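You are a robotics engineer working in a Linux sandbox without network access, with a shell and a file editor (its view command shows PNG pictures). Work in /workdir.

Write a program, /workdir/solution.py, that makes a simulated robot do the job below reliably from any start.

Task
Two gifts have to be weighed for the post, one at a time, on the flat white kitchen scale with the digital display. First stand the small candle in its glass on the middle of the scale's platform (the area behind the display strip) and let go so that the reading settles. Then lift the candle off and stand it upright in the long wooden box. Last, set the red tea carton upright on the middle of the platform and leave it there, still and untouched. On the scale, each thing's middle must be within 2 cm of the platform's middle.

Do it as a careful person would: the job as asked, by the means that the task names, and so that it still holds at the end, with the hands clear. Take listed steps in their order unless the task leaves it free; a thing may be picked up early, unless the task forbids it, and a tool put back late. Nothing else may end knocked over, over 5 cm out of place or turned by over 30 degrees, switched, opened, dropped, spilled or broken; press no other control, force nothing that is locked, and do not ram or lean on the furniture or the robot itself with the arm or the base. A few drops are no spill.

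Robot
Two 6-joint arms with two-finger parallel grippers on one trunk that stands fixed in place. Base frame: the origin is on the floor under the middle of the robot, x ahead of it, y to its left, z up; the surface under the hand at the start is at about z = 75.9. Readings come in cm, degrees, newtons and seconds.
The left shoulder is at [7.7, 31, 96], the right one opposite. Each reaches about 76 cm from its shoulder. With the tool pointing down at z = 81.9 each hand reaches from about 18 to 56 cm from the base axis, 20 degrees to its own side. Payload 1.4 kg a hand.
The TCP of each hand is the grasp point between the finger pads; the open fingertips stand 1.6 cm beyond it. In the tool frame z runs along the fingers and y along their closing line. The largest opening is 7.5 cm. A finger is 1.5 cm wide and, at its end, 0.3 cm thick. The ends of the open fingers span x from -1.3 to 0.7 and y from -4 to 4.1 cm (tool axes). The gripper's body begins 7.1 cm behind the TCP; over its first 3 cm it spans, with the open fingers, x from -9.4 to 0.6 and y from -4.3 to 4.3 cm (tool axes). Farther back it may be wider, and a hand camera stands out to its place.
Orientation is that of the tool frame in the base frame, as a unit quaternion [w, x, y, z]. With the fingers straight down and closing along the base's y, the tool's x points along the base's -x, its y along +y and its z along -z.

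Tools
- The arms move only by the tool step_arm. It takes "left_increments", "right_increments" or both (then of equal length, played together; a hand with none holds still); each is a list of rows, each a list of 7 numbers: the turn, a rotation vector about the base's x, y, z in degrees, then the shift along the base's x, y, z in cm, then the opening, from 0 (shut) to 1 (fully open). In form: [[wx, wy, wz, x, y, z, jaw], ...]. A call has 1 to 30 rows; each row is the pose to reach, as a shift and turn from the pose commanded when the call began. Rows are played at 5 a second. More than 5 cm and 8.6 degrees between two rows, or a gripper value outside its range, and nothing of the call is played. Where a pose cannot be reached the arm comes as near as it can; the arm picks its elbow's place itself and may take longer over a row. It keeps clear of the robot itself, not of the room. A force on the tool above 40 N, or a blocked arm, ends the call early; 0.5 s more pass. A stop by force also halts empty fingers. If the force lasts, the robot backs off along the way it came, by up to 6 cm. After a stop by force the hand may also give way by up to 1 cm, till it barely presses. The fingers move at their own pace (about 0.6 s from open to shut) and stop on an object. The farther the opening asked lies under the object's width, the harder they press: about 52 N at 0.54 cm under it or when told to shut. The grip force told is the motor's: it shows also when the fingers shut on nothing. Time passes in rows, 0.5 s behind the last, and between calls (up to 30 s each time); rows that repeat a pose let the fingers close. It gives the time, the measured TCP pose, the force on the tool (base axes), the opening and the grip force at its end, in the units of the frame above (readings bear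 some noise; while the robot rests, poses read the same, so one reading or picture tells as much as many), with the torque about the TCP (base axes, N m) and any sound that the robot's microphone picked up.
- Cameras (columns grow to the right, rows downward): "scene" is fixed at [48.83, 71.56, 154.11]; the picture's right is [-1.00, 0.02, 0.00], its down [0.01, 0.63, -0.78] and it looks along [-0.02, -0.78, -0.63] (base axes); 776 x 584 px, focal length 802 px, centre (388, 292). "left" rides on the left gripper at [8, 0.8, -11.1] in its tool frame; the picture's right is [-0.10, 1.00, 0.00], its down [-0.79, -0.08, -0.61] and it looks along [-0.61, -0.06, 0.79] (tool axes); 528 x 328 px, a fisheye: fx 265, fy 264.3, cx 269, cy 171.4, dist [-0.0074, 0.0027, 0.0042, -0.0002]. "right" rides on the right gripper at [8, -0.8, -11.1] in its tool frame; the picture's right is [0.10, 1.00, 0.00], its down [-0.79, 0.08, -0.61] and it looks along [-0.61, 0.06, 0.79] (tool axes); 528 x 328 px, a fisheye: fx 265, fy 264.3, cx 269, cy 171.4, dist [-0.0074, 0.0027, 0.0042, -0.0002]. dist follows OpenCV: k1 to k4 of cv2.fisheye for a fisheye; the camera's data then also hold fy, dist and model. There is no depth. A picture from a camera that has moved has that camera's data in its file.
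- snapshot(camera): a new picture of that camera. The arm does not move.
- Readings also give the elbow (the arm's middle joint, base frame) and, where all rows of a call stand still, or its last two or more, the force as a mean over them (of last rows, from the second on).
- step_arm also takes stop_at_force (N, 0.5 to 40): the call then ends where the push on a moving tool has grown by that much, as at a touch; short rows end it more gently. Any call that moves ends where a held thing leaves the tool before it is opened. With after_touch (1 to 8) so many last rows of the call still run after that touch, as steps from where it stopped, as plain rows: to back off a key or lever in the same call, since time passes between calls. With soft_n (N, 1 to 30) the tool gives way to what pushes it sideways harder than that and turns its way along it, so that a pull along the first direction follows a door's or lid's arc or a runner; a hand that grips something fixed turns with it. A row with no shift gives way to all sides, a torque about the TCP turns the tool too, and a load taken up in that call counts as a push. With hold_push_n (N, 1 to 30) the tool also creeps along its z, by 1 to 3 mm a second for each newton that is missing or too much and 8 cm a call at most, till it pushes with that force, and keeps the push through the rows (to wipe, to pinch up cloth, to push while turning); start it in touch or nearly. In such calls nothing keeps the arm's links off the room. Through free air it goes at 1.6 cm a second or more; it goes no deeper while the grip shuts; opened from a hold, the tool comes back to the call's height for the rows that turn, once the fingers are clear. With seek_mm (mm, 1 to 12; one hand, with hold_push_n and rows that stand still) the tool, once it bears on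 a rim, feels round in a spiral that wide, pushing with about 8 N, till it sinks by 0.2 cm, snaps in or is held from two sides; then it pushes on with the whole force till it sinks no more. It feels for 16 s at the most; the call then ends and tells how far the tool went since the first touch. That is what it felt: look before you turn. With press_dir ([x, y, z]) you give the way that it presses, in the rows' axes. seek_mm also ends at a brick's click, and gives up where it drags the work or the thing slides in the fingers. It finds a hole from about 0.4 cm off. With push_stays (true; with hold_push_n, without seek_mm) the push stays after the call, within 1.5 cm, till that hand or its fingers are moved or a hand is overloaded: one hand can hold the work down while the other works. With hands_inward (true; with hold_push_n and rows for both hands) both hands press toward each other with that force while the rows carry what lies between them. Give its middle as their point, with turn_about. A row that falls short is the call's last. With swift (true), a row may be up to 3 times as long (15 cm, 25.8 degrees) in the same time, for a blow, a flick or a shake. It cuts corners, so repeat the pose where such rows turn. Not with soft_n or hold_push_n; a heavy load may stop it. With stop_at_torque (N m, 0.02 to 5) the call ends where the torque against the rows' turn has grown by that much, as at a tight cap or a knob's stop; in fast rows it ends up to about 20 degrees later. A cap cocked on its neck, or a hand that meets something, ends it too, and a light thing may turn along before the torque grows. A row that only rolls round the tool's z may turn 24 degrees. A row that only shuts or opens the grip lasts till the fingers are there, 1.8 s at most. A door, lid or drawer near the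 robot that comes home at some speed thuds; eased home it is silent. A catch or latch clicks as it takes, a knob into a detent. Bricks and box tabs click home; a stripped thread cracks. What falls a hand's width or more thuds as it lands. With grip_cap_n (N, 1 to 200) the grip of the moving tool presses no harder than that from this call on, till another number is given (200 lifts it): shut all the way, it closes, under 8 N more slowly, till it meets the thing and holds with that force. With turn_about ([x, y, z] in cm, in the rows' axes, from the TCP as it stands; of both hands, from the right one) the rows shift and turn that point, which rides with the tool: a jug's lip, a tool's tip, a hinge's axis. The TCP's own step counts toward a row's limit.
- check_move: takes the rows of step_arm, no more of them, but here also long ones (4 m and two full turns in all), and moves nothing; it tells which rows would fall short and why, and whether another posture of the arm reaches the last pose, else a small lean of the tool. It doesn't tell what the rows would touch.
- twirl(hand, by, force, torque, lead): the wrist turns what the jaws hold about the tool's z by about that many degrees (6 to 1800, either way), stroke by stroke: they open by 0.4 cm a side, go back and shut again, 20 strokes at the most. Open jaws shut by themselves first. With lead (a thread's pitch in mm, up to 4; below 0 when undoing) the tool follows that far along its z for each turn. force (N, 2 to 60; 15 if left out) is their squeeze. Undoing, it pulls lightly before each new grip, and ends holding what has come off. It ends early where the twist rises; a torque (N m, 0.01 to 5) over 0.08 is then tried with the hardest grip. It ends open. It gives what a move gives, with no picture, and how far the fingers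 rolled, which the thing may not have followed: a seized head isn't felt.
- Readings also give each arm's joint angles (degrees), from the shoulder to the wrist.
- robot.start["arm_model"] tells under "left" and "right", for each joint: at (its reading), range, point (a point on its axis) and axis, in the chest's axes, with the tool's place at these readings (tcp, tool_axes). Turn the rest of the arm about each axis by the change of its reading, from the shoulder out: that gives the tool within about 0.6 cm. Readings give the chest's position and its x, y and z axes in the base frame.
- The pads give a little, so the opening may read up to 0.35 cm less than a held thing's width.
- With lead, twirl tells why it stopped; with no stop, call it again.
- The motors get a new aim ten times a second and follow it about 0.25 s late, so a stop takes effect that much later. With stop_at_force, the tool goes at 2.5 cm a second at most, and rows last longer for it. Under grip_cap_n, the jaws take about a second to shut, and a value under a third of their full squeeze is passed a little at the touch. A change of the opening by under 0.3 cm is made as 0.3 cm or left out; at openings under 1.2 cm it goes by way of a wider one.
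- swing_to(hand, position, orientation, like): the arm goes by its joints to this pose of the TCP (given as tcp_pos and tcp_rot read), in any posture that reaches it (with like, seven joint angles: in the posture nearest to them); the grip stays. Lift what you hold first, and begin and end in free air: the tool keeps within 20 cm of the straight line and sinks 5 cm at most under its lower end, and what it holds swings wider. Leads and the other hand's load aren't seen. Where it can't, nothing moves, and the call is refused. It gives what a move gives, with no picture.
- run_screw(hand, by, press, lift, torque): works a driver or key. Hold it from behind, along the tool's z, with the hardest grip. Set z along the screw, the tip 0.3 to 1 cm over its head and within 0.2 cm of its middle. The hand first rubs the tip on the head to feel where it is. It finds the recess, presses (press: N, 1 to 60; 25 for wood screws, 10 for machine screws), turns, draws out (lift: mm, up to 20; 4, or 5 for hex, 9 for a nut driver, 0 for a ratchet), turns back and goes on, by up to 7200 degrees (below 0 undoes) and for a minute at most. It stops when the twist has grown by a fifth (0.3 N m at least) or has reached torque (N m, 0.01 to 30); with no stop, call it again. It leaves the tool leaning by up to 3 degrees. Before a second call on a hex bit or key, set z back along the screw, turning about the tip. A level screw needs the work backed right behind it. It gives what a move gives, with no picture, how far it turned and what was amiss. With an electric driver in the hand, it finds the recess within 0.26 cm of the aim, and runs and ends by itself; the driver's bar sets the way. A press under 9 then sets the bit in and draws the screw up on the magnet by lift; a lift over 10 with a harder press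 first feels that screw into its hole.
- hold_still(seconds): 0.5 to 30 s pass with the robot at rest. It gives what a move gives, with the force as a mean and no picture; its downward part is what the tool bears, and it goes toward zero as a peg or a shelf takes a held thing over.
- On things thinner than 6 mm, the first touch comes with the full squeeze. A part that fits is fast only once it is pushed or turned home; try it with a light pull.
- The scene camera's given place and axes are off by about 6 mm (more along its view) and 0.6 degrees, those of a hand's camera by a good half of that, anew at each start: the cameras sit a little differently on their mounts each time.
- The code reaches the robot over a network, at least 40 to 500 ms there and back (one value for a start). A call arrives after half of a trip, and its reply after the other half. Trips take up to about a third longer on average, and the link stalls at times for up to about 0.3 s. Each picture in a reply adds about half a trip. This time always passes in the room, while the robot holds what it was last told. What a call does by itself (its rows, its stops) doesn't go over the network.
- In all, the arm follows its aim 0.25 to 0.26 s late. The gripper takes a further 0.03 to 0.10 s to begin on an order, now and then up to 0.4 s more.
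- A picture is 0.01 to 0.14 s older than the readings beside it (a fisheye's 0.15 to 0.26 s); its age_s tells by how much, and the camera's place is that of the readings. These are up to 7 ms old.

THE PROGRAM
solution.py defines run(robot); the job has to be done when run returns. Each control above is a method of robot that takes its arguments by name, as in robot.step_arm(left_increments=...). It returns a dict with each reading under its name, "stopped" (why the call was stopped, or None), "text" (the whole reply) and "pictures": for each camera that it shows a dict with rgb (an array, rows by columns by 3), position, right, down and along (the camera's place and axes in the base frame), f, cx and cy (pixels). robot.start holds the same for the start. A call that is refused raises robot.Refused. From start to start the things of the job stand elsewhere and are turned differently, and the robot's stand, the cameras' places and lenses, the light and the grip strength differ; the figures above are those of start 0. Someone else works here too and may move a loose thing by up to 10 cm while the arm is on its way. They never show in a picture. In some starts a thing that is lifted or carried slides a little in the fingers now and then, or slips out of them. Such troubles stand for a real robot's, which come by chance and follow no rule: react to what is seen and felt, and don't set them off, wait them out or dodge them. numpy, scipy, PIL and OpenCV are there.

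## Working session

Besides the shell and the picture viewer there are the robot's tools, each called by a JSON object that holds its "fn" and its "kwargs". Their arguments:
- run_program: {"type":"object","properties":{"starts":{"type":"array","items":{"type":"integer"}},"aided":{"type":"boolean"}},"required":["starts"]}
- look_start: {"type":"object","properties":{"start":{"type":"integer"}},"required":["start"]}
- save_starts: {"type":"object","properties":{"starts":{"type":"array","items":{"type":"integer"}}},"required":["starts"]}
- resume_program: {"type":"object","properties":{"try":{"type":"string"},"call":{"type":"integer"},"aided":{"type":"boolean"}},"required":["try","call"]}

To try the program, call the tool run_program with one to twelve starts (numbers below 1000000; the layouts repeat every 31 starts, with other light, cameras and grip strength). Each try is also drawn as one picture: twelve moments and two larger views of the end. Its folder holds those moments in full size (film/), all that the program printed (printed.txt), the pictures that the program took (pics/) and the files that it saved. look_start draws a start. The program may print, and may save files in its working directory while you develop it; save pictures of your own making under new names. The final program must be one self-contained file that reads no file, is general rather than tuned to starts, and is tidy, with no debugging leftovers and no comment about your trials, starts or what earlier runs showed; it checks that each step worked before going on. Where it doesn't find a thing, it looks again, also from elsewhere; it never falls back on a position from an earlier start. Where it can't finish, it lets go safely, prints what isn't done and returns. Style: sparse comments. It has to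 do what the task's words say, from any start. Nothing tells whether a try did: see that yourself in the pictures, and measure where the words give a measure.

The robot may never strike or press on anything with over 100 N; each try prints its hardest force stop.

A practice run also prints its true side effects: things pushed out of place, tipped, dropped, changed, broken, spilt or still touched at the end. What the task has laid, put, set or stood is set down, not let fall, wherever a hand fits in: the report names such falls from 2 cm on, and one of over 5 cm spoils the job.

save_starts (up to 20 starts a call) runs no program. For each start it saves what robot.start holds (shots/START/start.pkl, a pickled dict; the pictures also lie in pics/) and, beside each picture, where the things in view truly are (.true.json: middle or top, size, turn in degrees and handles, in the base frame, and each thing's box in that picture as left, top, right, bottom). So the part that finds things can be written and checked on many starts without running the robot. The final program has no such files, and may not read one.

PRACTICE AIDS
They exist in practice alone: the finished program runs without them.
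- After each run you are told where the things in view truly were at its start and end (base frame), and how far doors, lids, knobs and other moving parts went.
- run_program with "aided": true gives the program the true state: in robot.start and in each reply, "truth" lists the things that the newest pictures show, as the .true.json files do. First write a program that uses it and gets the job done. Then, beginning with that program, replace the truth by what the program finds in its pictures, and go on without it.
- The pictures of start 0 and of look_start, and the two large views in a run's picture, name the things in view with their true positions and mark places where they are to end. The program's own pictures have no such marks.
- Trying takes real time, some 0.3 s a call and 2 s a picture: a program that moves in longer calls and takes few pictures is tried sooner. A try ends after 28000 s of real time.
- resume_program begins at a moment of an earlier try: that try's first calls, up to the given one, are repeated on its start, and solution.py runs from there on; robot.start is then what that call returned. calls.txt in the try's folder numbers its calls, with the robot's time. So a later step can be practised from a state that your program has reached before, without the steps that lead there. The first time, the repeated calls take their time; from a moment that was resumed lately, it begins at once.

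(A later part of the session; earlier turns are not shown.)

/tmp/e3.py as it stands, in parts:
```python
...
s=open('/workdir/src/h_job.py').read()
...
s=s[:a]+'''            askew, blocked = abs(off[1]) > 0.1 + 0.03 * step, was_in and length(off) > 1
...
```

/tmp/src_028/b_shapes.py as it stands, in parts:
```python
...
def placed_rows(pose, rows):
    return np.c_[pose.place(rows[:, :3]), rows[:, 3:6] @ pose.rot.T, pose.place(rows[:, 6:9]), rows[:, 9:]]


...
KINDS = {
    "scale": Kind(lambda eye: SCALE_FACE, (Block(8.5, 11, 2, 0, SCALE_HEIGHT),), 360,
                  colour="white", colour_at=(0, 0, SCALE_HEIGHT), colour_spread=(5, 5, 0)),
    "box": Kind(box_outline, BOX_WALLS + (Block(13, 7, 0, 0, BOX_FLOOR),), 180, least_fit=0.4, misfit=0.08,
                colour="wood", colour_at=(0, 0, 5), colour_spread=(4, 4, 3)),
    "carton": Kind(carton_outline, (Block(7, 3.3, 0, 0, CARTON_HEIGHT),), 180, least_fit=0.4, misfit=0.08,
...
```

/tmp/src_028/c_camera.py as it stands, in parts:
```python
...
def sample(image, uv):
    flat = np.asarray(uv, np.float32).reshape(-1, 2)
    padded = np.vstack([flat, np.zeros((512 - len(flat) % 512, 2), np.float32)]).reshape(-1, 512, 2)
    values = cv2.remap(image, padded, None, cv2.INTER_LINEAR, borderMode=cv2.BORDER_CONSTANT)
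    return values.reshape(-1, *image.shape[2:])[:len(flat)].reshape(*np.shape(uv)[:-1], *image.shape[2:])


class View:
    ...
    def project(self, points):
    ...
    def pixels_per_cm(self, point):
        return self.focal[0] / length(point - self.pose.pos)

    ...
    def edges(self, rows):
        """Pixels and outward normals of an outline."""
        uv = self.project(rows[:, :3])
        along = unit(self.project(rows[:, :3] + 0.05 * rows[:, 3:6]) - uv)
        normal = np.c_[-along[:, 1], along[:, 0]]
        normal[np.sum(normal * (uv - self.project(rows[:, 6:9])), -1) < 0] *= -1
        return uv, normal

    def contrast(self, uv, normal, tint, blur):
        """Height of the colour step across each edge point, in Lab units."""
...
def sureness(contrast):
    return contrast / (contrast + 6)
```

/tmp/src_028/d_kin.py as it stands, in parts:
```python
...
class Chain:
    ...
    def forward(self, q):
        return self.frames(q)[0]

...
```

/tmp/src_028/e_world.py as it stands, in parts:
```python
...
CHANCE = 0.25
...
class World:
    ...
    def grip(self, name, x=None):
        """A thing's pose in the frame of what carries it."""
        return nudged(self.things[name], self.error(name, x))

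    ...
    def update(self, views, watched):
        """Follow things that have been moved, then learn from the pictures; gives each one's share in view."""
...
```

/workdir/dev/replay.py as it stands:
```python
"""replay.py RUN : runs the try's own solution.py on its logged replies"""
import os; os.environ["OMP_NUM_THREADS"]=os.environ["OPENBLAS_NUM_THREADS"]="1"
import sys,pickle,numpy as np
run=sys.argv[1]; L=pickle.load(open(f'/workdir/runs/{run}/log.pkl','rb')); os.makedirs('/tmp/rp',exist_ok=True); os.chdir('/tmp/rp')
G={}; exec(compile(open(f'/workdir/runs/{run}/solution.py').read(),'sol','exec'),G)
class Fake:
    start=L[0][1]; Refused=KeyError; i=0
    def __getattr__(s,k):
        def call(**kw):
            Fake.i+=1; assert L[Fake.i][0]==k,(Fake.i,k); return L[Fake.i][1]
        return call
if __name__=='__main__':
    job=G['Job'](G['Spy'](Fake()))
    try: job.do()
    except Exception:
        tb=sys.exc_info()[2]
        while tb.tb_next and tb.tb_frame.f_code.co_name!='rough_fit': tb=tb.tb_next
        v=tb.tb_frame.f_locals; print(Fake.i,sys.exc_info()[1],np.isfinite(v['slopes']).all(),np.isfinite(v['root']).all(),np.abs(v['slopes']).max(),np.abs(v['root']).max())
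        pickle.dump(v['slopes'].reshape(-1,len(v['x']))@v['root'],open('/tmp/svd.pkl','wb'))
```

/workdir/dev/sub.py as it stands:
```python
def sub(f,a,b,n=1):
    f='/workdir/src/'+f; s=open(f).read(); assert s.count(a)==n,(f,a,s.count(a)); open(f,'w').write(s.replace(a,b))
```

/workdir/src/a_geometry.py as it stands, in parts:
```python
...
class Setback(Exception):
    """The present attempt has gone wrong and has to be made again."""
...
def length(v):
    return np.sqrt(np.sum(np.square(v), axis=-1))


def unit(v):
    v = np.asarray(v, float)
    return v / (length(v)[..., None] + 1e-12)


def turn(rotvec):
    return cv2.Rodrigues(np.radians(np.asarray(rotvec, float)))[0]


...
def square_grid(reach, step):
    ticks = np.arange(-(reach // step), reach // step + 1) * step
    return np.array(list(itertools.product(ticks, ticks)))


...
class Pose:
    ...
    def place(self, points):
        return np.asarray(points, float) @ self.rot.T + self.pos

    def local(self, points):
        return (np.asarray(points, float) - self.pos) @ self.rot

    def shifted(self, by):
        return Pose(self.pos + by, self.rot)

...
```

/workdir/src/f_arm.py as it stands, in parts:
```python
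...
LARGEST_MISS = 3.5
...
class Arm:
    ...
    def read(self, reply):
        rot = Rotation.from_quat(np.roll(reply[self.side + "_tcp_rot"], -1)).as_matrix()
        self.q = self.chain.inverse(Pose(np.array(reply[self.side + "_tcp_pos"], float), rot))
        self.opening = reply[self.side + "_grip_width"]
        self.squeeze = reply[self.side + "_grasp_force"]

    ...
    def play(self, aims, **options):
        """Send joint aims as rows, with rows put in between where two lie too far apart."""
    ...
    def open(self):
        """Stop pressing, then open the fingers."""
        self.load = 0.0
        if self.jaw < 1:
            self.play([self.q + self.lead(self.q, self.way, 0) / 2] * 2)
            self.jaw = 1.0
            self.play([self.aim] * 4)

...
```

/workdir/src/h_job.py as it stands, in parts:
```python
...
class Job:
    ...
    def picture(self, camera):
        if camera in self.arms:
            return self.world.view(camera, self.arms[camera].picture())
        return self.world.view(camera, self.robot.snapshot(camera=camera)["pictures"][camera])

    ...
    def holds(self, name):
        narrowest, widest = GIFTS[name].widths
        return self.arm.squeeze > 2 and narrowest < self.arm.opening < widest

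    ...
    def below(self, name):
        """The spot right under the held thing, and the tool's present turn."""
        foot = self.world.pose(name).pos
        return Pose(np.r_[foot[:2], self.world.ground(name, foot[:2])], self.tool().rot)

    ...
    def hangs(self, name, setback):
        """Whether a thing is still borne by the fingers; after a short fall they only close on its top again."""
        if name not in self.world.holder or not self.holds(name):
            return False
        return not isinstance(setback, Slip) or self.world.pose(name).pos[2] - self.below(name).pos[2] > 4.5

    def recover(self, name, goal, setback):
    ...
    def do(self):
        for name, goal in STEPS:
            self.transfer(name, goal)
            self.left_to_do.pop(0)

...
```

```bash
cd /workdir && cat src/a_geometry.py src/c_camera.py src/d_kin.py
```

```text
"""Weigh the candle, stand it in the wooden box, then leave the tea carton on the scale.

Lengths are in cm and angles in degrees, in the robot's base frame. Things are found by fitting
their outlines to the pictures; the same fits calibrate the cameras and the arms' joints.
"""
import copy
import itertools
from contextlib import suppress
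from dataclasses import dataclass

import cv2
import numpy as np
from scipy.spatial.transform import Rotation

TABLE = 76.0
UP = np.array([0.0, 0.0, 1.0])
SIDES = {"left": 1, "right": -1}
FULL_OPENING = 7.5


class Setback(Exception):
    """The present attempt has gone wrong and has to be made again."""


class Slip(Setback):
    """The robot has felt the held thing leave its fingers."""


class NoWay(Setback):
    """Nothing can be planned from what is known now."""


# ---------------------------------------------------------------- geometry

def length(v):
    return np.sqrt(np.sum(np.square(v), axis=-1))


def unit(v):
    v = np.asarray(v, float)
    return v / (length(v)[..., None] + 1e-12)


def turn(rotvec):
    return cv2.Rodrigues(np.radians(np.asarray(rotvec, float)))[0]


def turn_between(start, end):
    return Rotation.from_matrix(end @ start.T).as_rotvec(degrees=True)


def about_z(angle):
    c, s = np.cos(np.radians(angle)), np.sin(np.radians(angle))
    return np.array([[c, -s, 0], [s, c, 0], [0, 0, 1]])


def bearing(v):
    return float(np.degrees(np.arctan2(v[1], v[0])))


def wrap(angle, period=360):
    return (angle + period / 2) % period - period / 2


def square_grid(reach, step):
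    ticks = np.arange(-(reach // step), reach // step + 1) * step
    return np.array(list(itertools.product(ticks, ticks)))


@dataclass
class Pose:
    pos: np.ndarray
    rot: np.ndarray

    def __matmul__(self, other):
        return Pose(self.pos + self.rot @ other.pos, self.rot @ other.rot)

    def inverse(self):
        return Pose(-self.pos @ self.rot, self.rot.T)

    def place(self, points):
        return np.asarray(points, float) @ self.rot.T + self.pos

    def local(self, points):
        return (np.asarray(points, float) - self.pos) @ self.rot

    def shifted(self, by):
        return Pose(self.pos + by, self.rot)

    def at_height(self, z):
        return self.shifted(UP * (z - self.pos[2]))

    def toward(self, other, share):
        return Pose(self.pos + share * (other.pos - self.pos),
                    turn(share * turn_between(self.rot, other.rot)) @ self.rot)


def upright(x, y, z, yaw=0.0):
    return Pose(np.array([x, y, z], float), about_z(yaw))


def tool_pose(pos, yaw, pitch):
    """Fingers raised by pitch from straight down, toward the bearing yaw; closing line level."""
    return Pose(np.array(pos, float), about_z(yaw) @ turn([0, 180 - pitch, 0]))


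@dataclass(frozen=True)
class Block:
    """An upright solid with rounded corners, in its thing's frame."""
    half_x: float
    half_y: float
    corner: float
    low: float
    high: float
    x: float = 0.0
    y: float = 0.0

    def least_half(self):
        return min(self.half_x, self.half_y)

    def beside(self, p):
        """Level distance from the block's sides, below 0 inside them."""
        dx = np.abs(p[..., 0] - self.x) - self.half_x + self.corner
        dy = np.abs(p[..., 1] - self.y) - self.half_y + self.corner
        return np.hypot(np.maximum(dx, 0), np.maximum(dy, 0)) + np.minimum(np.maximum(dx, dy), 0) - self.corner

    def distance(self, p):
        side, over = self.beside(p), np.maximum(p[..., 2] - self.high, self.low - p[..., 2])
        return np.hypot(np.maximum(side, 0), np.maximum(over, 0)) + np.minimum(np.maximum(side, over), 0)

    def surface(self):
        """Points all over the block."""
        points = np.array([(self.x + x * self.half_x, self.y + y * self.half_y, z) for x, y in square_grid(1, 0.5)
                           for z in np.linspace(self.low, self.high, 3)])
        points[:, :2] -= unit(points[:, :2]) * np.maximum(self.beside(points), 0)[:, None]
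        return points

    def crossed(self, points, eye):
        """Whether the line from each point to the eye passes through the block."""
        middle = np.array([self.x, self.y, (self.low + self.high) / 2])
        half = np.array([self.half_x, self.half_y, (self.high - self.low) / 2])
        ray = eye - points + 1e-9
        a, b = (middle - half - points) / ray, (middle + half - points) / ray
        enter, leave = np.maximum(np.minimum(a, b).max(1), 0), np.minimum(np.maximum(a, b).min(1), 1)
        within = enter[:, None] + np.outer(leave - enter, np.linspace(0, 1, 7))
        return (enter < leave) & (self.beside(points[:, None] + within[..., None] * ray[:, None]).min(1) < 0.01)


def drum(radius, low, high):
    return Block(radius, radius, radius, low, high)


# ---------------------------------------------------------------- pictures

def sample(image, uv):
    flat = np.asarray(uv, np.float32).reshape(-1, 2)
    padded = np.vstack([flat, np.zeros((512 - len(flat) % 512, 2), np.float32)]).reshape(-1, 512, 2)
    values = cv2.remap(image, padded, None, cv2.INTER_LINEAR, borderMode=cv2.BORDER_CONSTANT)
    return values.reshape(-1, *image.shape[2:])[:len(flat)].reshape(*np.shape(uv)[:-1], *image.shape[2:])


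class View:
    """A picture, the camera's pose, and which of its pixels the robot leaves free."""

    def __init__(self, name, picture):
        self.name = name
        self.rgb = np.asarray(picture["rgb"], np.uint8)
        self.lab = cv2.cvtColor(self.rgb.astype(np.float32) / 255, cv2.COLOR_RGB2Lab)
        u, _, vt = np.linalg.svd(np.c_[picture["right"], picture["down"], picture["along"]])
        self.given = self.pose = Pose(np.array(picture["position"], float), u @ vt)
        self.focal = np.array([picture["f"], picture.get("fy", picture["f"])])
        self.centre = np.array([picture["cx"], picture["cy"]]) - 0.5
        self.lens = np.r_[picture["dist"][::-1], 1] if picture.get("model") == "fisheye" else None
        self.free = np.zeros(self.rgb.shape[:2], np.uint8)
        self.free[3:-3, 3:-3] = 1
        if self.lens is not None:
            rows, cols = np.indices(self.free.shape)
            self.free[np.hypot(cols - self.centre[0], rows - self.centre[1]) > 0.98 * self.focal[0]] = 0
        self.cache = {}

    def posed(self, pose):
        other = copy.copy(self)
        other.pose = pose
        return other

    def project(self, points):
        q = self.pose.local(points)
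        if self.lens is None:
            return q[..., :2] / np.maximum(q[..., 2:], 1e-2) * self.focal + self.centre
        off_axis = length(q[..., :2]) + 1e-9
        angle = np.arctan2(off_axis, q[..., 2])
        bent = angle * np.polyval(self.lens, np.minimum(angle, 1.5) ** 2)
        return q[..., :2] * (bent / off_axis)[..., None] * self.focal + self.centre

    def slopes(self, points):
        """Pixels per cm along each base axis: points by 2 by 3."""
        uv = self.project(points)
        return np.stack([(self.project(points + 0.01 * e) - uv) / 0.01 for e in np.eye(3)], -1)

    def pixels_per_cm(self, point):
        return self.focal[0] / length(point - self.pose.pos)

    def cover(self, mask, corners, margin=0):
        """Clear the pixels of a convex solid."""
        corners = corners[self.pose.local(corners)[:, 2] > 0.5]
        if len(corners) > 2:
            hull = cv2.convexHull(np.clip(self.project(corners), -4000, 4000).round().astype(np.int32))
            cv2.fillConvexPoly(mask, hull, 0)
            if margin:
                cv2.polylines(mask, [hull], True, 0, 2 * margin)

    def edges(self, rows):
        """Pixels and outward normals of an outline."""
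        uv = self.project(rows[:, :3])
        along = unit(self.project(rows[:, :3] + 0.05 * rows[:, 3:6]) - uv)
        normal = np.c_[-along[:, 1], along[:, 0]]
        normal[np.sum(normal * (uv - self.project(rows[:, 6:9])), -1) < 0] *= -1
        return uv, normal

    def contrast(self, uv, normal, tint, blur):
        """Height of the colour step across each edge point, in Lab units."""
        blur = float(np.clip(2 ** (round(2 * np.log2(blur)) / 2), 1, 11))
        if blur not in self.cache:
            soft = cv2.GaussianBlur(self.lab, (0, 0), blur) * (blur * 2.5 / 8)
            self.cache[blur] = cv2.Sobel(soft, -1, 1, 0), cv2.Sobel(soft, -1, 0, 1)
        gx, gy = (sample(g, uv) for g in self.cache[blur])
        nx, ny = normal[..., :1].astype(np.float32), normal[..., 1:].astype(np.float32)
        across, along = gx * nx + gy * ny, gy * nx - gx * ny
        tint = tint.astype(np.float32)
        signed = -np.sum(across * tint, -1) - np.abs(np.sum(along * tint, -1))
        return np.maximum(np.where(tint.any(-1), signed, length(across) - length(along)), 0)

    def colour(self, name):
        """Mask of the pixels that may have this colour."""
        if name not in self.cache:
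            light, a, b = cv2.split(cv2.GaussianBlur(self.lab, (0, 0), 1.5))
            chroma, hue = np.hypot(a, b), np.degrees(np.arctan2(b, a))
            self.cache[name] = {
                "white": (light > 45) & (chroma < 22),
                "wood": (chroma > 20) & (hue > 50) & (hue < 108),
                "red": (chroma > 25) & (hue > 10) & (hue < 52),
                "wax": (light > 30) & (chroma > 7) & (chroma < 55) & (hue > 40) & (hue < 115),
                "black": light < 50,
                "glare": light > 96,
            }[name].astype(np.float32)
        return self.cache[name]


def sureness(contrast):
    return contrast / (contrast + 6)


# ---------------------------------------------------------------- the arms' build

LEAST_BEND = 17.5  # a straighter elbow lets the hand sag and sway


class Chain:
    """Kinematics of one arm, from the robot's own arm model."""

    def __init__(self, start, side):
        model = start["arm_model"][side]
        chest = Pose(np.array(start["chest position"], float), np.array(start["chest axes"], float).T)
        self.joints = [i for i, axis in enumerate(model["axis"]) if any(axis)]
        self.at = np.array(model["at"])[self.joints]
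        self.low, self.high = np.array(model["range"])[self.joints].T
        self.axes = unit(np.array(model["axis"])[self.joints] @ chest.rot.T)
        self.points = chest.place(np.array(model["point"])[self.joints])
        u, _, vt = np.linalg.svd(np.array(model["tool_axes"]).T)
        self.tool = chest @ Pose(np.array(model["tcp"], float), u @ vt)

        tool, _, p = self.frames([0, 0, 90, 0, 90, 0])
        self.base = np.array([*p[0, :2], p[1, 2]])
        self.sign = np.sign(self.axes[0, 2])
        self.shoulder_out, self.upper_arm = p[1, 0] - p[0, 0], p[2, 2] - p[1, 2]
        forearm = (p[3] - p[2])[::2]
        self.forearm, self.forearm_kink = length(forearm), np.radians(bearing(forearm))
        self.wrist_link = p[4, 0] - p[3, 0]
        self.wrist = tool.local(p[3] + [self.wrist_link, 0, 0])

    def frames(self, q):
        """Tool pose, joint axes and a point on each axis."""
        moved = Pose(np.zeros(3), np.eye(3))
        axes, points = [], []
        for axis, point, angle in zip(self.axes, self.points, q - self.at):
            axes.append(moved.rot @ axis)
            points.append(moved.place(point))
            rot = turn(axis * angle)
            moved = moved @ Pose(point - rot @ point, rot)
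        return moved @ self.tool, np.array(axes), np.array(points)

    def forward(self, q):
        return self.frames(q)[0]

    def inverse(self, pose):
        """Joint angles with the elbow up."""
        wrist = pose.place(self.wrist) - self.base
        azimuth = np.arctan2(wrist[1], wrist[0])
        out = np.array([np.cos(azimuth), np.sin(azimuth), 0])
        across = np.array([-out[1], out[0], 0])
        x, _, z = pose.rot.T
        dip = np.arctan2(z @ out, z[2]) % (2 * np.pi)
        r = wrist @ out - self.shoulder_out - self.wrist_link * np.sin(dip)
        h = wrist[2] - self.wrist_link * np.cos(dip)
        a, b = self.upper_arm, self.forearm
        elbow = np.arccos(np.clip((r * r + h * h - a * a - b * b) / (2 * a * b), -1, 1))
        shoulder = np.arctan2(r, h) - np.arctan2(b * np.sin(elbow), a + b * np.cos(elbow))
        elbow += self.forearm_kink
        unrolled = np.cos(dip) * out - np.sin(dip) * UP
        roll = np.arctan2(-unrolled @ pose.rot[:, 1], unrolled @ x)
        swing = np.arcsin(np.clip(z @ across, -1, 1))
        q = [self.sign * azimuth, shoulder, elbow, dip - shoulder - elbow,
             np.pi / 2 - self.sign * swing, self.sign * roll]
        return np.degrees(q)

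    def room(self, q):
        """Degrees left to the nearest joint limit."""
        return min((q - self.low).min(), (self.high - q).min())

    def bend(self, q):
        return max(q[2] - np.degrees(self.forearm_kink), 0)

    def slack(self, q):
        """Reach left before the elbow is straight."""
        return (self.upper_arm + self.forearm) * (1 - np.cos(np.radians(self.bend(q) / 2)))

    def within_limits(self, q):
        """The nearest joint angles in range, with the elbow short of straight."""
        too_straight = max(np.degrees(self.forearm_kink) + LEAST_BEND - q[2], 0)
        return np.clip(q + too_straight * np.array([0, -0.5, 1, -0.5, 0, 0]), self.low + 0.3, self.high - 0.3)

    def can_follow(self, path):
        """Whether a path keeps off the joints' limits, once it has left those at which it begins."""
        fits = [self.room(q) > 1 and self.slack(q) > 0.3 for q in path]
        return fits[-1] and fits == sorted(fits)


# A finger by slices along the tool's z: (z, x of its far edge, thickness there, thickness at its back).
FINGER = np.array([(1.6, -0.7, 0.3, 0.3), (0, -1.9, 0.5, 0.5), (-2, -3.6, 0.9, 1.0), (-3.5, -5.4, 1.1, 1.6),
                   (-4.6, -7.5, 1.3, 2.0), (-5.1, -9.4, 1.5, 2.3), (-6.3, -9.4, 1.5, 2.5)])
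FINGER_BACK = 0.65


def finger_slice(z, opening, sign):
    far, thin, thick = (np.interp(-z, -FINGER[:, 0], FINGER[:, k]) for k in (1, 2, 3))
    return np.array([(x, sign * (opening / 2 + y), z)
                     for x, y in ((FINGER_BACK, 0), (far, 0), (FINGER_BACK, thick), (far, thin))])


def hand_solids(opening):
    """Corners of the hand's convex parts, in the tool frame."""
    solids = [np.vstack([finger_slice(z, opening, sign) for z in pair])
              for sign in (-1, 1) for pair in zip(FINGER[:, 0], FINGER[1:, 0])]
    wide = max(4.4, opening / 2 + 2.5)
    solids += [np.array(list(itertools.product((x0, x1), (-y, y), (z0, z1)))) for x0, x1, y, z0, z1 in
               ((-9.4, 0.65, wide, -7.0, -6.2), (-9.4, 0.65, 4.4, -8.5, -7), (-7.3, -1.5, 2.9, -24, -7),
                (-13.5, -7, 3.6, -20.5, -13), (-2, 8, 0.8, -12.5, -10.8), (7.1, 10.1, 1.8, -13.4, -10.4))]
    return solids


def hand_balls(opening):
    """The hand as balls (x, y, z, radius) in the tool frame."""
    balls = []
    for z, sign in itertools.product(np.linspace(1.6, -6.3, 11), (-1, 1)):
        corners = finger_slice(z, opening, sign)
        for back, far in (corners[:2], corners[2:]):
            balls += [(*point, 0) for point in np.linspace(back, far, 2 + int(-far[0] / 2))]
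    balls += itertools.product((0.6, -4.4, -9.4), np.linspace(-4.3, 4.3, 7), (-6.2, -8), [0])
    balls += [(-4.4, 0, z, 2.9) for z in np.arange(-10, -19, -2.0)] + [(-10, 0, -16.6, 4.5)]
    balls += [(x, 0, -11.6, 1.0) for x in np.arange(-1, 8, 1.2)] + [(8.6, y, -11.9, 1.6) for y in (-0.6, 0.6)]
    return np.array(balls, float)
```

```bash
cd /workdir && python3 -c "
import cv2,numpy as np
r='runs/034_start518/'
a=cv2.imread(r+'v45.jpg')[130:400,200:560]; b=cv2.imread(r+'v44.jpg'); c=cv2.imread(r+'v43.jpg')[130:400,150:510]
a=cv2.resize(a,None,fx=2,fy=2); c=cv2.resize(c,None,fx=2,fy=2); b=cv2.resize(b,(720,447))
d=cv2.resize(cv2.imread(r+'v42.jpg'),(720,447))
cv2.imwrite('/tmp/m.png',np.vstack([np.hstack([c,a]),np.hstack([d,b])]))"
```

```text
(no output)
```

View /tmp/m.png

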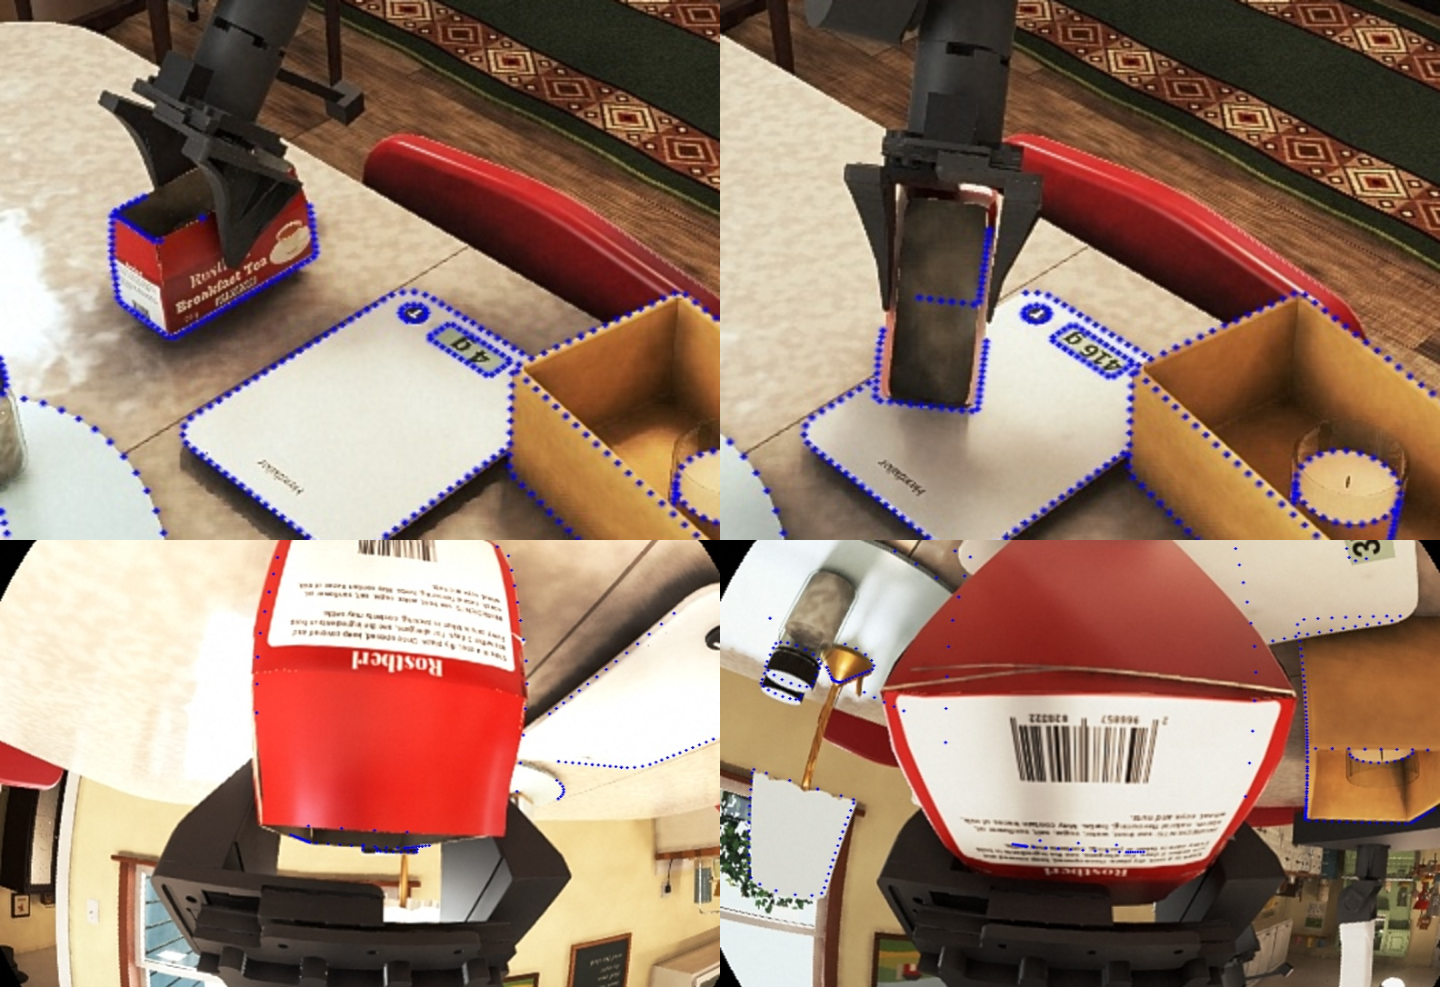

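```bash
cd /workdir && ls -d runs/*/ | wc -l; for d in runs/0[12]*_start* runs/03*_start*; do f=$d/dev.txt; [ -f $f ] || f=$d/printed.txt; [ -f $f ] || continue; grep -h -E "AGAIN|^Setback" $f | sed -E 's/.*(AGAIN|Setback:) //' | cut -c1-60 | sed "s#^#$(basename $d) #"; done > /tmp/setbacks.txt; cut -d' ' -f2- /tmp/setbacks.txt | sed -E 's/[0-9.]+/N/g' | sort | uniq -c | sort -rn | head -30; grep -E "does not sit|shifted|held back" /tmp/setbacks.txt | uniq -c
```

```text
169
     72 the candle is not where it was
     72 dropped
     38 something has been moved
     22 stopped in row N (left hand): the held thing left the tool; 
     16 the carton is not where it was
     14 stopped in row N (right hand): the held thing left the tool;
     11 the place is out of reach
     10 there is no room to set the candle down
      9 the candle cannot be found
      7 the arm is held back
      6 there is no free way for the arm
      6 no arm can take the candle to the scale
      5 the candle has shifted in the fingers
      5 stopped in row N (left hand): the held thing left the tool;
      4 stopped in row N (right hand): the held thing left the tool
      3 the fingers do not get round the candle
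      3 the arm fell short
      3 no arm can take the carton to the scale
      2 the carton does not sit in the fingers
      2 the candle does not stand where it should
      2 stopped in row N (right hand): the force on the tool passed
      1 the carton has shifted in the fingers
      1 the candle does not sit in the fingers
      1 the box has been moved
      1 stopped in row N (right hand): the force on the tool passed 
      1 stopped in row N (left hand): the force on the tool passed i
      1 stopped in row N (left hand): the arm was blocked; the comma
      1 stopped in row N (left hand): the arm was blocked; the comm
      1 015_start1 the candle has shifted in the fingers
      1 015_start10 the candle has shifted in the fingers
      1 016_start24 the candle does not sit in the fingers
      1 016_start30 the carton does not sit in the fingers
      3 017_start105 the candle has shifted in the fingers
      1 034_start518 the carton does not sit in the fingers
      1 034_start518 the arm is held back
      1 034_start518 the carton has shifted in the fingers
      6 034_start518 the arm is held back
```

```bash
cd /workdir && cat > /tmp/sw.py <<'E'
import sys,time; RUN=sys.argv[1]; sys.argv=['x',RUN]
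exec(open('/workdir/dev/replay.py').read().split("if __name__")[0])
globals().update({k:v for k,v in G.items() if k not in('run','LOG','__name__')})
J=G['Job']; old=J.find_in_fingers; N=[0]
def fif(s,name):
    w=s.world; views=[s.picture(s.side),s.picture('scene')]; Fake.i-=2
    tool,held=w.tool(s.side),w.grip(name)
    t=time.time(); res=[]
    for swing in range(-70,71,7):
        for x,z in square_grid(4,1):
            pose=tool@Pose(np.zeros(3),turn([0,swing,0]))@held.shifted([x,0,z])
            ev=[]
            for view in views:
                rows=placed_rows(pose,KINDS[name].outline(pose.local(view.pose.pos)))
                if len(rows)<6: ev.append(0); continue
                uv,normal=view.edges(rows); free=sample(view.free,uv)>0
                ev.append(np.mean((sureness(view.contrast(uv,normal,rows[:,9:],0.5*view.pixels_per_cm(pose.pos)))-CHANCE)*free))
            res.append((sum(ev),swing,x,z,*ev))
    res.sort(reverse=True); print(Fake.i,name,'%.1fs'%(time.time()-t))
    for r in res[:4]: print('   ',np.round(r,2))
    print('   zero',np.round([r for r in res if r[1:4]==(0,0,0)],2))
    _,swing,x,z=res[0][:4]; pose=tool@Pose(np.zeros(3),turn([0,swing,0]))@held.shifted([x,0,z]); print('   foot',pose.pos)
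    ims=[]
    for v in views:
        im=v.rgb[...,::-1].copy(); rows=KINDS[name].outline(pose.local(v.pose.pos))
        for u in v.project(pose.place(rows[:,:3])): cv2.circle(im,tuple(np.clip(u,-999,9999).round().astype(int).tolist()),2,(255,0,0),-1)
        ims.append(cv2.resize(im,(700,int(700*im.shape[0]/im.shape[1]))))
    cv2.imwrite(f'/tmp/sw{N[0]}.png',np.vstack(ims)); N[0]+=1
    if N[0]>=3: sys.exit()
    del G['LOG'][-2:]
    return old(s,name)
J.find_in_fingers=fif
J(G['Spy'](Fake())).do()
E
python3 /tmp/sw.py 034_start518 2>&1 | tail -30
```

```text
Setback: the place is out of reach
Setback: the carton does not sit in the fingers
92 carton 1.8s
    [ 0.19 21.    4.    4.    0.26 -0.07]
    [ 0.16 14.   -3.   -2.    0.12  0.04]
    [ 0.15  7.   -4.   -2.    0.1   0.05]
    [  0.15 -28.    -1.    -2.     0.14   0.  ]
   zero [[0.05 0.   0.   0.   0.04 0.01]]
   foot [ 57.14 -11.68  78.94]
Setback: the arm is held back
96 carton 1.6s
    [ 0.16 14.    3.    3.    0.18 -0.02]
    [ 0.16 63.    1.    3.    0.14  0.02]
    [  0.15 -28.    -2.    -2.     0.17  -0.02]
    [ 0.15 14.    2.    4.    0.19 -0.04]
   zero [[ 0.11  0.    0.    0.    0.12 -0.01]]
   foot [ 57.99 -10.01  80.31]
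103 carton 1.6s
    [ 0.24 14.    0.    4.    0.26 -0.01]
    [  0.17 -21.    -4.    -4.     0.19  -0.01]
    [ 0.17 63.    0.    3.    0.11  0.06]
    [ 0.15 56.    0.    2.    0.1   0.05]
   zero [[0.03 0.   0.   0.   0.01 0.02]]
   foot [57.27 -6.52 80.24]
```

```bash
cd /workdir && cat dev/sub.py && sed -n 90,100p runs/034_start518/calls.txt | cut -c1-160; grep -n "LARGEST_MISS" -A3 src/f_arm.py | sed -n 1,20p
```

```text
def sub(f,a,b,n=1):
    f='/workdir/src/'+f; s=open(f).read(); assert s.count(a)==n,(f,a,s.count(a)); open(f,'w').write(s.replace(a,b))
90 216.7 s snapshot
91 226.4 s step_arm
92 227.8 s step_arm
93 228.1 s snapshot
94 228.5 s snapshot
95 234.2 s step_arm
96 235.3 s step_arm
97 235.6 s snapshot
98 236.2 s snapshot
99 241.3 s step_arm
100 241.6 s snapshot
8:LARGEST_MISS = 3.5
9-MAX_ROWS = 30
10-
11-
--
81:        if length(self.chain.forward(self.q).pos - self.chain.forward(path[-1]).pos) > LARGEST_MISS:
82-            self.play([self.q] * 2)
83-            raise Setback("the arm is held back")
84-        missed = self.aim - self.q - self.lead(self.q, way, self.load)
```

```bash
cd /workdir && cp -r src /tmp/src_034 && python3 - <<'E'
exec(open('/workdir/dev/sub.py').read())
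sub('a_geometry.py','''class NoWay(Setback):''','''class HeldUp(Setback):
    """Something has kept the hand from going down."""


class NoWay(Setback):''')
sub('f_arm.py','''        if length(self.chain.forward(self.q).pos - self.chain.forward(path[-1]).pos) > LARGEST_MISS:
            self.play([self.q] * 2)
            raise Setback("the arm is held back")
''','''        miss = self.chain.forward(self.q).pos - self.chain.forward(path[-1]).pos
        if length(miss) > LARGEST_MISS:
            self.play([self.q] * 2)
            raise (HeldUp if unit(miss)[2] > 0.7 else Setback)("the arm is held back")
''')
sub('h_job.py','''        """Whether a thing is still borne by the fingers; after a short fall they only close on its top again."""
        if name not in self.world.holder or not self.holds(name):
            return False
        return not isinstance(setback, Slip) or self.world.pose(name).pos[2] - self.below(name).pos[2] > 4.5
''','''        """Whether a thing is borne by the fingers and not yet by what lies under it."""
        if name not in self.world.holder or not self.holds(name):
            return False
        height = self.world.pose(name).pos[2] - self.below(name).pos[2]
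        if isinstance(setback, HeldUp) and name == "carton":
            return height > 7  # one of its ends has swung down
        return not isinstance(setback, Slip) or height > 4.5  # after a short fall the fingers only close on its top
''')
E
cat > /tmp/res518.py <<'E'

_inner = run
def run(robot):
    L = pickle.load(open('/workdir/runs/034_start518/log.pkl', 'rb'))
    class Proxy:
        start = L[0][1]; Refused = robot.Refused; i = 0
        def __getattr__(s, k):
            def call(**kw):
                Proxy.i += 1
                if Proxy.i <= 96:
                    assert L[Proxy.i][0] == k
                    return L[Proxy.i][1]
                return getattr(robot, k)(**kw)
            return call
    _inner(Proxy())
E
dev/build.sh /tmp/res518.py && echo ok
```

```text
ok
```

{"fn": "resume_program", "kwargs": {"try": "034_start518", "call": 96}}

```text
start 518: the program ran to its end; ended at 359 s after 28 calls; force stops 0; side effects: none; picture: runs/036_start518/film.png
truly, at the start (base frame, cm): jar candle middle [73.3, 7.6, 80.1], turned -135.0 degrees; kitchen scale pan top [54.4, -6.6, 77.8], turned -45.0 degrees; peg box top [32.0, 3.2, 76.7], turned 124.0 degrees; tea box middle [66.5, -22.6, 79.9], turned -135.0 degrees; kitchen scale tare button middle [51.0, -17.8, 77.9], slid to -0.0 (shut 0.0, open 0.2); kitchen scale middle [53.2, -7.9, 76.9], turned -45.0 degrees; peg box middle [32.0, 3.2, 80.5], turned 124.0 degrees
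truly, at the end (base frame, cm): jar candle middle [31.9, 2.8, 80.0], turned 157.0 degrees; kitchen scale pan top [54.3, -6.5, 77.8], turned -45.0 degrees; peg box top [32.0, 3.2, 76.7], turned 124.0 degrees; tea box middle [59.2, -17.3, 81.3], turned -94.0 degrees
truly, parts that move: kitchen scale tare button slides from 0 (shut) to 2 (open) mm: -0 at the start, -0 to -0 on the way, -0 at the end; table lamp switch turns from 0 (shut) to 50 (open) degrees: 50 at the start, 50 to 50 on the way, 50 at the end
Setback: the place is out of reach
Setback: the carton does not sit in the fingers
Setback: the arm is held back
Setback: no arm can take the carton to the scale
Setback: no arm can take the carton to the scale
Setback: no arm can take the carton to the scale
Giving up: no arm can take the carton to the scale
Not done: the carton on the scale
calls 125 cpu 154
```

```bash
cd /workdir && awk '/held back/{f=1} f' runs/036_start518/dev.txt | grep -v "routes" | cut -c1-200 | head -50; ls runs/036_start518 runs/036_start518/film | head -120 | tr '\n' ' '
```

```text
[96 t235] AGAIN the arm is held back
[99 t272]   follow right n=12 miss [-0.23 -0.04 -0.75] [-1.  1. -1.  1. -1. -1.] [ 0.13 -0.39 -0.81  0.02  0.48 -0.04] 7.5
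[101 t272] MOVED carton [-0.27 58.23 -7.75 83.27] [  0.32  59.88 -21.62  85.78]
[101 t272]  view 46 right scale:0.71/0.4 box:0.70/0.9 tray:0.56/0.5 lamp:0.77/0.8 shaker:0.60/1.0 second:0.67/0.7 napkin:0.54/0.6 candle:0.66/0.6
[101 t272]  view 47 scene scale:0.76/0.8 box:0.69/1.0 carton:0.73/1.0 tray:0.73/0.4 lamp:0.45/0.8 shaker:0.83/1.0 second:0.82/0.8 napkin:0.44/1.0 candle:0.74/0.8
[101 t272]     scale [53.3  -8.82 76.91] yaw -46.6 
[101 t272]     box [32.38  2.65 80.49] yaw 122.7 
[101 t272]     carton [ 59.71 -21.39  79.21] yaw 85.1 
[101 t272]     candle [32.25  2.16 80.01] yaw -65.5 
[101 t272] plan carton (inf, None)
[101 t272] AGAIN no arm can take the carton to the scale
[102 t281]   follow right n=23 miss [ 0.14 -0.   -0.14] [-1. -1.  1.  1.  1.  1.] [ 0.14 -0.99  0.67 -0.64  0.57 -0.17] 7.5
[104 t286]   follow left n=15 miss [0.17 0.01 0.22] [ 1.  1. -1.  1.  1.  1.] [ 0.22 -0.51  1.03 -0.64 -0.04 -0.17] 7.5
[106 t288]   follow left n=7 miss [ 0.08 -0.07  0.33] [ 1. -1.  1. -1.  0. -1.] [-0.2  -0.14  0.72 -0.33 -0.26  0.21] 7.5
[108 t293]   follow left n=15 miss [0.14 0.01 0.07] [-1.  1. -1.  1. -1.  1.] [ 0.07 -0.18  0.3  -0.08  0.39 -0.32] 7.5
[109 t297]   follow right n=15 miss [-0.15 -0.02  0.04] [ 1.  1. -1.  1.  1. -1.] [-0.03  0.24 -0.15 -0.14  0.19  0.17] 7.5
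[111 t300]   follow right n=7 miss [-0.01 -0.17 -0.12] [-1. -1.  1. -1.  1.  1.] [ 0.37  0.09 -0.25 -0.04 -0.03 -0.48] 7.5
[113 t305]   follow right n=15 miss [ 0.04  0.09 -0.03] [-1.  1. -1.  1. -1. -1.] [-0.11  0.17 -0.22  0.1   0.26  0.57] 7.5
[113 t305] find scale in ['scene'] [  0.42  53.35  -8.85 312.62] [  0.2   53.27  -8.78 132.62] [  0.13  55.67  -6.6  133.17]
[113 t305] find box in ['scene'] [  0.36  32.12   2.4  121.58] [  0.31  31.98   2.55 122.62] [  0.1   31.45   3.52 121.58]
[113 t305] find carton in ['scene'] [  0.3   59.73 -21.52  85.78] [  0.27  59.8  -20.25  85.78] [  0.06  37.83 -27.   124.22]
[113 t305] find tray in ['scene'] [ 0.18 79.9   9.15 93.15] [ 0.08 79.9  11.7  81.55] [ 0.05 81.78 17.18 58.95]
[113 t305] find scale in ['scene', 'left', 'left', 'right', 'right'] [  1.43  53.27  -8.78 313.15] [  0.89  53.27  -9.   132.62] [  0.23  55.9   -6.6  134.23]
[113 t305] find box in ['scene', 'left', 'left', 'right', 'right'] [  1.49  32.73   2.4  122.62] [  1.2   33.03   2.25 123.15] [  0.77  31.98   2.48 118.95]
[113 t305] find carton in ['scene', 'left', 'left', 'right', 'right'] [  0.51  60.17 -18.3   80.  ] [  0.39  60.55 -20.02  76.85] [  0.37  60.47 -18.38  71.55]
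[113 t305] find tray in ['scene', 'left', 'left', 'right', 'right'] [ 0.61 79.9   9.   91.58] [  0.22  80.35   6.3  108.45] [ 0.21 80.05 11.25 81.55]
[113 t305] find lamp in ['scene', 'left', 'left', 'right', 'right'] [ 0.69 86.98  7.2   0.  ] [ 0.68 87.02  7.12  0.  ] [ 0.59 86.26  7.04  0.  ]
[113 t305] find shaker in ['scene', 'left', 'left', 'right', 'right'] [ 1.31 78.74 -5.4   0.  ] [ 1.28 78.7  -5.44  0.  ] [ 1.24 78.58 -5.12  0.  ]
[113 t305] find second shaker in ['scene', 'left', 'left', 'right', 'right'] [ 0.52 83.54 -2.4   0.  ] [ 0.4  83.38 -1.92  0.  ] [ 0.09 82.5  -0.08  0.  ]
[113 t305] find napkins in ['scene', 'left', 'left', 'right', 'right'] [ 0.78 74.5  17.4  84.22] [ 0.61 73.3  17.4  69.98] [ 0.48 75.25 17.7  98.45]
[113 t305] find candle in ['scene', 'left', 'left', 'right', 'right'] [ 1.06 32.4   2.2   0.  ] [ 1.02 32.28  2.12  0.  ] [  0.03 104.2   -9.88   0.  ]
[113 t305]  view 48 scene scale:0.82/0.8 box:0.67/1.0 carton:0.52/1.0 tray:0.64/0.5 lamp:0.46/0.8 shaker:0.84/1.0 second:0.82/0.8 napkin:0.52/1.0 candle:0.74/0.8
[113 t305]  view 49 left scale:0.76/0.4 box:0.76/0.7 carton:0.50/0.8 tray:0.49/0.6 shaker:0.86/0.3 napkin:0.63/0.4 candle:0.66/1.0
[113 t305]  view 50 left scale:0.74/0.5 box:0.80/0.4 carton:0.59/1.0 tray:0.55/0.7 lamp:0.67/0.5 shaker:0.87/1.0 napkin:0.64/1.0 candle:0.71/0.2
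[113 t305]  view 51 right scale:0.70/0.7 box:0.69/0.9 carton:0.65/0.4 tray:0.68/0.1 candle:0.68/0.7
[113 t305]  view 52 right scale:0.71/0.8 box:0.71/0.9 carton:0.74/1.0 tray:0.53/0.6 lamp:0.81/0.8 napkin:0.62/1.0 candle:0.65/0.4
[113 t305]     scale [53.35 -8.58 76.9 ] yaw -46.2 
[113 t305]     box [32.5   2.7  80.49] yaw 122.8 
[113 t305]     carton [ 60.11 -17.75  80.96] yaw 82.3 
[113 t305]     candle [32.34  2.3  80.01] yaw -0.7 
[113 t305] plan carton (inf, None)
[113 t305] AGAIN no arm can take the carton to the scale
[115 t340]   follow left n=15 miss [ 0.    0.13 -0.08] [ 1.  1. -1.  1.  1. -1.] [ 0.09  0.06 -0.24  0.05 -0.09  0.68] 7.5
[117 t342]   follow left n=7 miss [-0.06 -0.11  0.19] [ 1. -1.  1. -1. -1.  1.] [ 0.01  0.09  0.29 -0.18  0.43  0.06] 7.5
[119 t347]   follow left n=15 miss [-0.03  0.04  0.02] [-1.  1. -1.  1.  1.  1.] [ 0.04  0.15 -0.11  0.17 -0.17 -0.24] 7.5
[120 t351]   follow right n=15 miss [-0.14 -0.04  0.09] [ 1.  1. -1.  1.  1.  1.] [ 0.06  0.32 -0.11 -0.15  0.12 -0.35] 7.5
[122 t354]   follow right n=6 miss [-0.03 -0.03 -0.05] [ 1. -1.  1. -1.  1. -1.] [-0.12 -0.09  0.03 -0.16 -0.22  0.13] 7.5
[124 t358]   follow right n=15 miss [ 0.08 -0.09 -0.01] [-1.  1. -1.  1. -1.  1.] [ 0.04 -0.31  0.25 -0.01  0.19  0.36] 7.5
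[124 t358] find scale in ['scene'] [  0.41  53.5   -8.62 314.2 ] [  0.21  53.27  -8.78 134.2 ] [  0.13  55.9   -6.45 134.23]
[124 t358] find box in ['scene'] [  0.37  32.27   2.62 122.62] [  0.14  32.05   3.52 124.2 ] [  0.02  32.2  -23.93 133.15]
runs/036_start518: calls.txt dev.txt film film.png log.pkl pics printed.txt solution.py v00.jpg v01.jpg v02.jpg v03.jpg v04.jpg v05.jpg v06.jpg v07.jpg v08.jpg v09.jpg v10.jpg v11.jpg v12.jpg v13.jpg v14.jpg v15.jpg v16.jpg v17.jpg v18.jpg v19.jpg v20.jpg v21.jpg v22.jpg v23.jpg v24.jpg v25.jpg v26.jpg v27.jpg v28.jpg v29.jpg v30.jpg v31.jpg v32.jpg v33.jpg v34.jpg v35.jpg v36.jpg v37.jpg v38.jpg v39.jpg v40.jpg v41.jpg v42.jpg v43.jpg v44.jpg v45.jpg v46.jpg v47.jpg v48.jpg v49.jpg v50.jpg v51.jpg v52.jpg v53.jpg v54.jpg v55.jpg v56.jpg v57.jpg  runs/036_start518/film: 00_0s.png 01_23s.png 02_66s.png 03_88s.png 04_101s.png 05_122s.png 06_154s.png 07_188s.png 08_210s.png 09_273s.png 10_297s.png 11_359s.png 
```

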